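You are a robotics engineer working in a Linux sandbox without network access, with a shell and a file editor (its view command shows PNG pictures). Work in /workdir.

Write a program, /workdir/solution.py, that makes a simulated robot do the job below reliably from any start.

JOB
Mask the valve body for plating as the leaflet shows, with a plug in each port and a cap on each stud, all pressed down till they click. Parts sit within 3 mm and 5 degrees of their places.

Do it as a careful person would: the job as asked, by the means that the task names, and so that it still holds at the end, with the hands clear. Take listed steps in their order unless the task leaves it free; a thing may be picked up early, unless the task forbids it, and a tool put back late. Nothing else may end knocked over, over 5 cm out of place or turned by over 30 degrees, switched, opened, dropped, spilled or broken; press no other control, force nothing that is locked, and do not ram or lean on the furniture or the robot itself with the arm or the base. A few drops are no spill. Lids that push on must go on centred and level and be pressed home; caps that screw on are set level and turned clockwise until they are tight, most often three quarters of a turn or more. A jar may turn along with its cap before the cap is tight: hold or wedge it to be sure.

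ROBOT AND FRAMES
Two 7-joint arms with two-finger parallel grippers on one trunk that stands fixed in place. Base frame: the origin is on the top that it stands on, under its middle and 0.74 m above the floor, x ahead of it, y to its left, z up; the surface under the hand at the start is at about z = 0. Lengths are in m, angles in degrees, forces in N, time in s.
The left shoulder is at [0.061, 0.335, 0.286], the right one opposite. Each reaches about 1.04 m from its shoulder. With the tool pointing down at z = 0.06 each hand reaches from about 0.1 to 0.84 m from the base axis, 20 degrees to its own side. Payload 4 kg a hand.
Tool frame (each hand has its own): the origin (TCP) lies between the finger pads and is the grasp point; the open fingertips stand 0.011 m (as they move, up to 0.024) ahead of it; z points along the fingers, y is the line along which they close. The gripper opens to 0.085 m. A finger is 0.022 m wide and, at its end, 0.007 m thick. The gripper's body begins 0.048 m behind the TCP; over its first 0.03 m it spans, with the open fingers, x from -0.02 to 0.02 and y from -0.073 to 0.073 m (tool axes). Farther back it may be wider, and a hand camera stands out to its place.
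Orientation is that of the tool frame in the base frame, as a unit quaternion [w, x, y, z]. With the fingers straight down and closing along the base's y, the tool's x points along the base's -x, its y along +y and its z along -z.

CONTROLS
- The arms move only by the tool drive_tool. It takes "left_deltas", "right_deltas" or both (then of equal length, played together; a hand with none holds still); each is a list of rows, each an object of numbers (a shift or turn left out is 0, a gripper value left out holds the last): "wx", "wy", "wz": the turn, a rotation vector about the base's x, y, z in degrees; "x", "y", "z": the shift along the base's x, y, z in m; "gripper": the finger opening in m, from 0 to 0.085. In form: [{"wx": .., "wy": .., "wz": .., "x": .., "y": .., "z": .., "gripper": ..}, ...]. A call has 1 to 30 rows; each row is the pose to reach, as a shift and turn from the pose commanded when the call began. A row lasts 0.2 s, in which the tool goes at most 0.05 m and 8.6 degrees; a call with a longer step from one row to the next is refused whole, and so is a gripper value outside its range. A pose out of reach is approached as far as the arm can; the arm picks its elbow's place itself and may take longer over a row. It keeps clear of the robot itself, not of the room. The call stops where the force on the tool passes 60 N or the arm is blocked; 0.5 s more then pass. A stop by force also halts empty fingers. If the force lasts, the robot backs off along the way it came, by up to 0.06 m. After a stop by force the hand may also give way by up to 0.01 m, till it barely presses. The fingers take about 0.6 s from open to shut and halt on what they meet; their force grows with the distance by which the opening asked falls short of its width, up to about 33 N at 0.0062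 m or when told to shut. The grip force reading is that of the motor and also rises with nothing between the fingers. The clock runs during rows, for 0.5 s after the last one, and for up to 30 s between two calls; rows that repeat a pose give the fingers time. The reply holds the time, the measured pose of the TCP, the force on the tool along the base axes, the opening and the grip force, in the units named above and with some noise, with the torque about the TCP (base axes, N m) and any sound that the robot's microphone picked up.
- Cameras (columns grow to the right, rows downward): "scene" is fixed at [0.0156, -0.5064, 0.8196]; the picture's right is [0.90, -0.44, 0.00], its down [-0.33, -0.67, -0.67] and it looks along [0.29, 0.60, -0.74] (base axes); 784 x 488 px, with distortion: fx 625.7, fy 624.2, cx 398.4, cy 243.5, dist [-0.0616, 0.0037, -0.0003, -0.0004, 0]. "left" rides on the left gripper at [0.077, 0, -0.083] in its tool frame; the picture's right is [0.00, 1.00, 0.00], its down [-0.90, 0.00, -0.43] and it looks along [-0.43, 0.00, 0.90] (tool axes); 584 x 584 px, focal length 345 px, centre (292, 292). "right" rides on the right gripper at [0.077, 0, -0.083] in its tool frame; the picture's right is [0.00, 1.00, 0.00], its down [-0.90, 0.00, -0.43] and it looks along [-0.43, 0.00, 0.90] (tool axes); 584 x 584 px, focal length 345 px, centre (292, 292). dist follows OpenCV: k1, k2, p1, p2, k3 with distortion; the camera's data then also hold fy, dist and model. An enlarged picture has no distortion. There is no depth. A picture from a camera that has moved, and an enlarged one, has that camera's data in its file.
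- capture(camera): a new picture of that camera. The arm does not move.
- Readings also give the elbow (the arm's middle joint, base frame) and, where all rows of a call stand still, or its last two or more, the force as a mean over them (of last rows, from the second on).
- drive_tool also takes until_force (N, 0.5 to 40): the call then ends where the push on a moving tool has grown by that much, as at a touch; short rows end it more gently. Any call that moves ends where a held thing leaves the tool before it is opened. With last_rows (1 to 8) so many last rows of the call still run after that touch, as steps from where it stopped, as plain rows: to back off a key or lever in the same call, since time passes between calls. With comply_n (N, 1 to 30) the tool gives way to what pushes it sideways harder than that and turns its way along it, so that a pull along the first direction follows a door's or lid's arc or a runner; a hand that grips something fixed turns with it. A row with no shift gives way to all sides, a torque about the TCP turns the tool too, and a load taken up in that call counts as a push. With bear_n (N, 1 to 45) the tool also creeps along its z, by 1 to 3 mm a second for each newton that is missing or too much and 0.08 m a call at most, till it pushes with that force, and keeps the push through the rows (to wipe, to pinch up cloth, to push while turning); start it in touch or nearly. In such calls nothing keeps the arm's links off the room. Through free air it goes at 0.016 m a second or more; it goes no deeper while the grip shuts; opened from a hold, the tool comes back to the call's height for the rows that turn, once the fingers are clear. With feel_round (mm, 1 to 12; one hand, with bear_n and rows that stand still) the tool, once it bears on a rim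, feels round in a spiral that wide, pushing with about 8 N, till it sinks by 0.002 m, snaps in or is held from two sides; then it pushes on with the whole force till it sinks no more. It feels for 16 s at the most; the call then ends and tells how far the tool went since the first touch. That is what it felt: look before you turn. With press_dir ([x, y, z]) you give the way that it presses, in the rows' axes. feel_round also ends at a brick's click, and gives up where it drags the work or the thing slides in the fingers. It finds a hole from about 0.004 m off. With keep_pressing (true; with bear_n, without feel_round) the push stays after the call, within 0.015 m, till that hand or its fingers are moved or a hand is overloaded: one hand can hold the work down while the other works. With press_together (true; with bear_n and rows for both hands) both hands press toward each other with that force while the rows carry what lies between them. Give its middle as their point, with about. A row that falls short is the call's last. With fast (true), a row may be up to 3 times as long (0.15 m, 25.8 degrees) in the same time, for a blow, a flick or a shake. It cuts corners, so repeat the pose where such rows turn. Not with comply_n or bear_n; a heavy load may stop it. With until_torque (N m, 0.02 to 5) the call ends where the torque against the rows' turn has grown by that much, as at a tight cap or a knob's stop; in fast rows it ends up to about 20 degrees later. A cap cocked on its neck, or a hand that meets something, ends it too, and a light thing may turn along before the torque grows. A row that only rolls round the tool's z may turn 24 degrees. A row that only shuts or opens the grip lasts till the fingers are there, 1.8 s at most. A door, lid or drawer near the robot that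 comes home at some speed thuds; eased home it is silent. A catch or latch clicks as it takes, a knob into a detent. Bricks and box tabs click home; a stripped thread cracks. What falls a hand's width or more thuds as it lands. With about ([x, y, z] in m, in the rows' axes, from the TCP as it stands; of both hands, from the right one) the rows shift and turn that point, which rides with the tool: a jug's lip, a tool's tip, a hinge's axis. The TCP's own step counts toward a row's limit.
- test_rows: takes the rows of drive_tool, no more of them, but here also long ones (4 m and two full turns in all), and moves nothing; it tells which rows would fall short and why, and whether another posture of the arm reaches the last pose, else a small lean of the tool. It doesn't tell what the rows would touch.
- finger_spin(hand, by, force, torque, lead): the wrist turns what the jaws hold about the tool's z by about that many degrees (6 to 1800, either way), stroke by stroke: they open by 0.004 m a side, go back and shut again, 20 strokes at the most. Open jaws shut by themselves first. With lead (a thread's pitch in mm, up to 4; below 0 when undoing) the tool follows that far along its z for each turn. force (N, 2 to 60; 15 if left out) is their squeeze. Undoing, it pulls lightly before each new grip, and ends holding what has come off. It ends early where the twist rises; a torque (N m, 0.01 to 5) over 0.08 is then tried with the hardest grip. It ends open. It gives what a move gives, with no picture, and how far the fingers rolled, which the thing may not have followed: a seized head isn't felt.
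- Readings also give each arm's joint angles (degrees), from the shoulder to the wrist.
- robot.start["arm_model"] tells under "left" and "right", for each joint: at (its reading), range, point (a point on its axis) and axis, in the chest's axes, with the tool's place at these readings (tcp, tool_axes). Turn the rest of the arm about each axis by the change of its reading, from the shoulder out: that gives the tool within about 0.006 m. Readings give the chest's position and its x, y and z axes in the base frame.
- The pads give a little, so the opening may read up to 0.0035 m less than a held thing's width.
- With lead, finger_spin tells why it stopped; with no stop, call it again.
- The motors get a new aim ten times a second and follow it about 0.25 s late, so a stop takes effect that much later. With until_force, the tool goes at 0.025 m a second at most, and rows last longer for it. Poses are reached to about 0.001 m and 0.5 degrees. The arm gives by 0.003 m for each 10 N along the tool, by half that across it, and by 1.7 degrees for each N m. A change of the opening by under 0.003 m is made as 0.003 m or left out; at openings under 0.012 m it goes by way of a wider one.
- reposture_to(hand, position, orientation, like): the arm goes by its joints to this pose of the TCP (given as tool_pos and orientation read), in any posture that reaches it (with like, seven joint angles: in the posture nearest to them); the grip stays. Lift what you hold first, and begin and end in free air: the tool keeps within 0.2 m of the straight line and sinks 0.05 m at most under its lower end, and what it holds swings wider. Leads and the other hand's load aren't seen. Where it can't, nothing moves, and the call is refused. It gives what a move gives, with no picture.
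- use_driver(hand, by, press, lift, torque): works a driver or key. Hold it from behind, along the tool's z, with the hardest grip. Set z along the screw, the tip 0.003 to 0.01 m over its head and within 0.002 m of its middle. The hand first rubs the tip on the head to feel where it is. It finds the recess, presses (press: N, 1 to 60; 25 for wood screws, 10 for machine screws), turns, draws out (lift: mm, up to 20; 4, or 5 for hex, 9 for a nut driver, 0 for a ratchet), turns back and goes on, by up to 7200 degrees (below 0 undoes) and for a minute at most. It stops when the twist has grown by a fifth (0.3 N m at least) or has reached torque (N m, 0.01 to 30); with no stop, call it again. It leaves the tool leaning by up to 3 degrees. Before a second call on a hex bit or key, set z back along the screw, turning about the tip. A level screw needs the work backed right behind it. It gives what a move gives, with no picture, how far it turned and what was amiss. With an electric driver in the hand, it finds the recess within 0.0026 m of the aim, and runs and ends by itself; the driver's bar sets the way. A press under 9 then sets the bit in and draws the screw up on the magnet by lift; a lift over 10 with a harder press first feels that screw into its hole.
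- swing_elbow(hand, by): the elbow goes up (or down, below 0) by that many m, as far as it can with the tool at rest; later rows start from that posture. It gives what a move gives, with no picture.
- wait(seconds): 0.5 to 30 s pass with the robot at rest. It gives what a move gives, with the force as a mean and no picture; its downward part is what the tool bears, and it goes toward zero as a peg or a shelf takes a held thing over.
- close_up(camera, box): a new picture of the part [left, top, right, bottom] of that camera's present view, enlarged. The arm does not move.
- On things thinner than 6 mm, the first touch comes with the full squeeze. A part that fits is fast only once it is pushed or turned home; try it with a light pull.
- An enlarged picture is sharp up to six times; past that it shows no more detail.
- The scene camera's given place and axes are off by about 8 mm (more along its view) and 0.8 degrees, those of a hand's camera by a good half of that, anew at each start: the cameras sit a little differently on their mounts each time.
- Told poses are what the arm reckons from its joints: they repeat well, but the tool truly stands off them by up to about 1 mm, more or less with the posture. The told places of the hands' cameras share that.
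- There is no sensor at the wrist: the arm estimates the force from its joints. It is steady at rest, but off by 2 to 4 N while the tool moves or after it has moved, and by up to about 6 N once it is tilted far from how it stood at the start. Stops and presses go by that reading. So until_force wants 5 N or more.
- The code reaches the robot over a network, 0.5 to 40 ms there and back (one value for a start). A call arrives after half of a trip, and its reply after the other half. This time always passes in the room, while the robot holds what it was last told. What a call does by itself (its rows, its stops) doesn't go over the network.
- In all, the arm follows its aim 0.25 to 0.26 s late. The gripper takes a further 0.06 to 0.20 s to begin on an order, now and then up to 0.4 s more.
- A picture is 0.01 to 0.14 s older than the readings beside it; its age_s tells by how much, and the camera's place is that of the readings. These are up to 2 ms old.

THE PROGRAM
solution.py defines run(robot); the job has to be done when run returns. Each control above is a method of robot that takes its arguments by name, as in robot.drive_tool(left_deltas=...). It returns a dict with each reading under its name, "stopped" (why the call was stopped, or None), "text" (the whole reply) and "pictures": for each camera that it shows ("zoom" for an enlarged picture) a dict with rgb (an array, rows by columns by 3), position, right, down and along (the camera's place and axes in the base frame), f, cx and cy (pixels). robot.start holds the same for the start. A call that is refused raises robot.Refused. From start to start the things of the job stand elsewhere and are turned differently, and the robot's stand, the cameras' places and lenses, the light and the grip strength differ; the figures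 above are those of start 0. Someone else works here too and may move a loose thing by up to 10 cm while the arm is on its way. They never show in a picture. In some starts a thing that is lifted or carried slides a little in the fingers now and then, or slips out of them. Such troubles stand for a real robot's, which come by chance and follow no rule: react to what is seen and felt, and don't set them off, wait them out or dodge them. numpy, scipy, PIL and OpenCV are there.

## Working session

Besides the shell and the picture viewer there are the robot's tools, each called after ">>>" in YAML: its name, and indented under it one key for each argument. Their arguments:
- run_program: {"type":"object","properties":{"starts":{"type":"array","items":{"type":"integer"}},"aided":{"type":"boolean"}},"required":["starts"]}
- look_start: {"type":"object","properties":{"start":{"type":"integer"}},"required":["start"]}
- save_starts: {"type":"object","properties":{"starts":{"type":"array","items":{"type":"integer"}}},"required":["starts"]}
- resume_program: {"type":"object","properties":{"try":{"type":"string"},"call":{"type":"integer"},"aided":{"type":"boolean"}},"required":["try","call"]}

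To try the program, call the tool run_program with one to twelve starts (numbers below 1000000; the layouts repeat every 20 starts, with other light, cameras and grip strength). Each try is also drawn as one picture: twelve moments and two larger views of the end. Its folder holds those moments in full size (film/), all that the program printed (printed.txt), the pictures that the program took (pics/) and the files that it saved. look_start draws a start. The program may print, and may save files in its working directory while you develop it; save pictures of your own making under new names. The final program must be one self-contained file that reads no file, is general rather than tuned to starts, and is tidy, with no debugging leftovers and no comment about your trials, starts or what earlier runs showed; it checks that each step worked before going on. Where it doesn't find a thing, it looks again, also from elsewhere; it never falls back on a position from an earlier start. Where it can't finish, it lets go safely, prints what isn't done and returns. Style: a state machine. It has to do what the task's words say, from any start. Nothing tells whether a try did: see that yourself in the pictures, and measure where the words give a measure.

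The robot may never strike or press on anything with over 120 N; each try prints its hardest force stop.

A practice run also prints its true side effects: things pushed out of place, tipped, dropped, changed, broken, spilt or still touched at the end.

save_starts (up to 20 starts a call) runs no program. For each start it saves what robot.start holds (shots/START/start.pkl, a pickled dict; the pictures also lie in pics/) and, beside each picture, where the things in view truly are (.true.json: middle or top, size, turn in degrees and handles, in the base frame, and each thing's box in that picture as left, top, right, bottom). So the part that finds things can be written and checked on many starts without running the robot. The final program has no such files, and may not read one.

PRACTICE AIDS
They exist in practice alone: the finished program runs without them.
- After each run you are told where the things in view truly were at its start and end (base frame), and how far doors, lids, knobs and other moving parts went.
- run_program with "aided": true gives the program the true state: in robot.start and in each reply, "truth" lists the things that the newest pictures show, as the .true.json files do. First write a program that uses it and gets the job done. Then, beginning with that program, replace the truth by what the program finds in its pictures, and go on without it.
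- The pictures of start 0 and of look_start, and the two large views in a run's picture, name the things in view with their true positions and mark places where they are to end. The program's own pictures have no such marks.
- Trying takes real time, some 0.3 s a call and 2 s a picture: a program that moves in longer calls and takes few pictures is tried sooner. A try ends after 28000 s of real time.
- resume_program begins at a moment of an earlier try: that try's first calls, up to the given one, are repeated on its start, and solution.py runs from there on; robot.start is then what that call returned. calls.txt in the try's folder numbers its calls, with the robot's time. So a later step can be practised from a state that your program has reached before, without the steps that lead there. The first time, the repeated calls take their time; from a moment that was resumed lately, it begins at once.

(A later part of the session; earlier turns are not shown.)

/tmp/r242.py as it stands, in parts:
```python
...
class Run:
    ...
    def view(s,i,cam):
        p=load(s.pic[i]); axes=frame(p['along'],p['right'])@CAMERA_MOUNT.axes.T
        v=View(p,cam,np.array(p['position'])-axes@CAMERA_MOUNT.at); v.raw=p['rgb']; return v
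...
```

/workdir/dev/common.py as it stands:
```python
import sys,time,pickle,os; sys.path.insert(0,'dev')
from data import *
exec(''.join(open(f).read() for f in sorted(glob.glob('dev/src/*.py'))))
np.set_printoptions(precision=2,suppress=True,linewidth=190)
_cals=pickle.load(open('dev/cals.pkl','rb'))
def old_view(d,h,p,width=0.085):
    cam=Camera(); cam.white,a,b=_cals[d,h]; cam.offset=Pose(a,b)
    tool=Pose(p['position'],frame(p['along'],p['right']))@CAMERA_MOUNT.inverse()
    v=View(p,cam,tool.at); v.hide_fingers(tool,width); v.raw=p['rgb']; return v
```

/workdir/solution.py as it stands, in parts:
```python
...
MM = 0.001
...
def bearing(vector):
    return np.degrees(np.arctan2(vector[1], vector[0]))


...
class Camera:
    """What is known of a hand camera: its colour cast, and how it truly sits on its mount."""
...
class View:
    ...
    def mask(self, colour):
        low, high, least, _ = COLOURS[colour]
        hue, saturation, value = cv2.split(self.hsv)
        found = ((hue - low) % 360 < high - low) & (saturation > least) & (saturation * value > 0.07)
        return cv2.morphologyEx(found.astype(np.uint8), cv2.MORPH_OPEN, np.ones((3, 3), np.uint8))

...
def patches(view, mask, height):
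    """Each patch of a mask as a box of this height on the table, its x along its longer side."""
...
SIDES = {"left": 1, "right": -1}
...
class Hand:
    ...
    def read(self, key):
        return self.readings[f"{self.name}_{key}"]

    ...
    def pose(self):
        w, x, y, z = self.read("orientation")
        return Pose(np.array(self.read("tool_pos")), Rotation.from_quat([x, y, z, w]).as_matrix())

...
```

View /workdir/runs/038_start269/film.png

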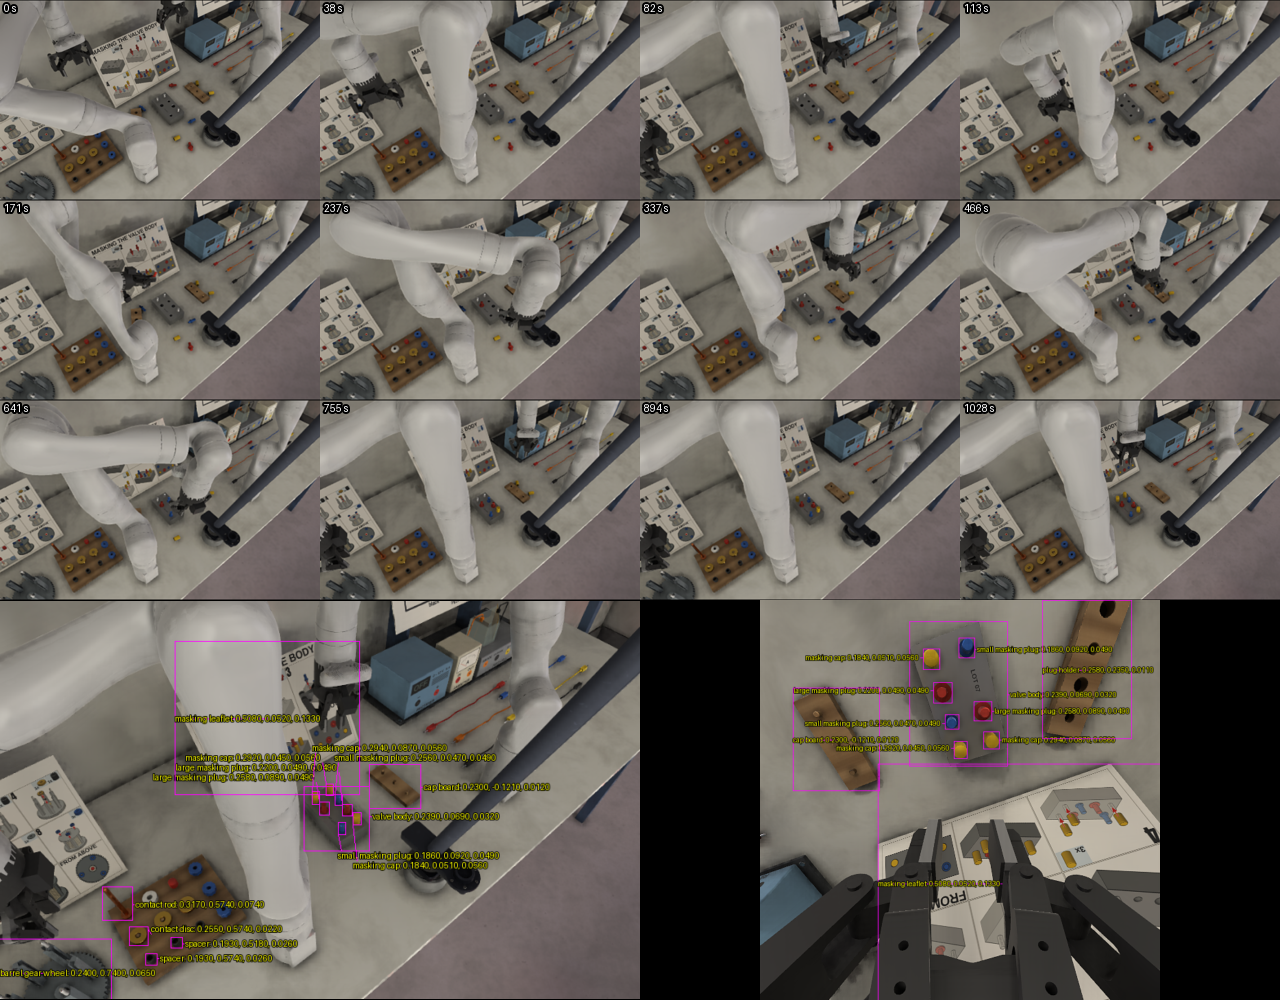

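```bash
cd /workdir && cat > /tmp/ph.py <<'EOF'
exec(open('/tmp/r242.py').read())
r=Run('runs/038_start269'); cams={h:Camera() for h in SIDES}
wides=[i for i in sorted(r.pic) if r.names[i]=='c']
for i in wides[:5]+wides[-2:]:
    v=r.view(i,cams[r.pic[i].split('_')[-1][:-4]])
    print(i,[(np.round(p.pose.at[:2]*1e3).astype(int).tolist(),round(bearing(p.pose.axes[:,0])%180)) for p in patches(v,v.mask('wood'),.02) if 45*MM<p.half[0]<110*MM and p.half[1]<40*MM and p.pose.at[0]<.45])
EOF
python3 /tmp/ph.py; cmp solution.py dev/final_037.py && echo final-in-place
```

```text
12 [([257, 237], 150), ([232, -113], 179)]
15 [([258, 236], 150), ([228, -112], 180)]
24 [([296, 189], 5), ([237, -434], 90), ([228, -117], 180)]
27 [([231, -464], 90), ([226, -119], 0)]
50 [([255, 233], 150), ([231, -120], 0)]
474 [([182, 516], 82), ([338, 406], 77), ([275, 221], 150), ([230, -118], 1)]
482 [([222, 501], 91), ([230, -120], 1)]
final-in-place
```

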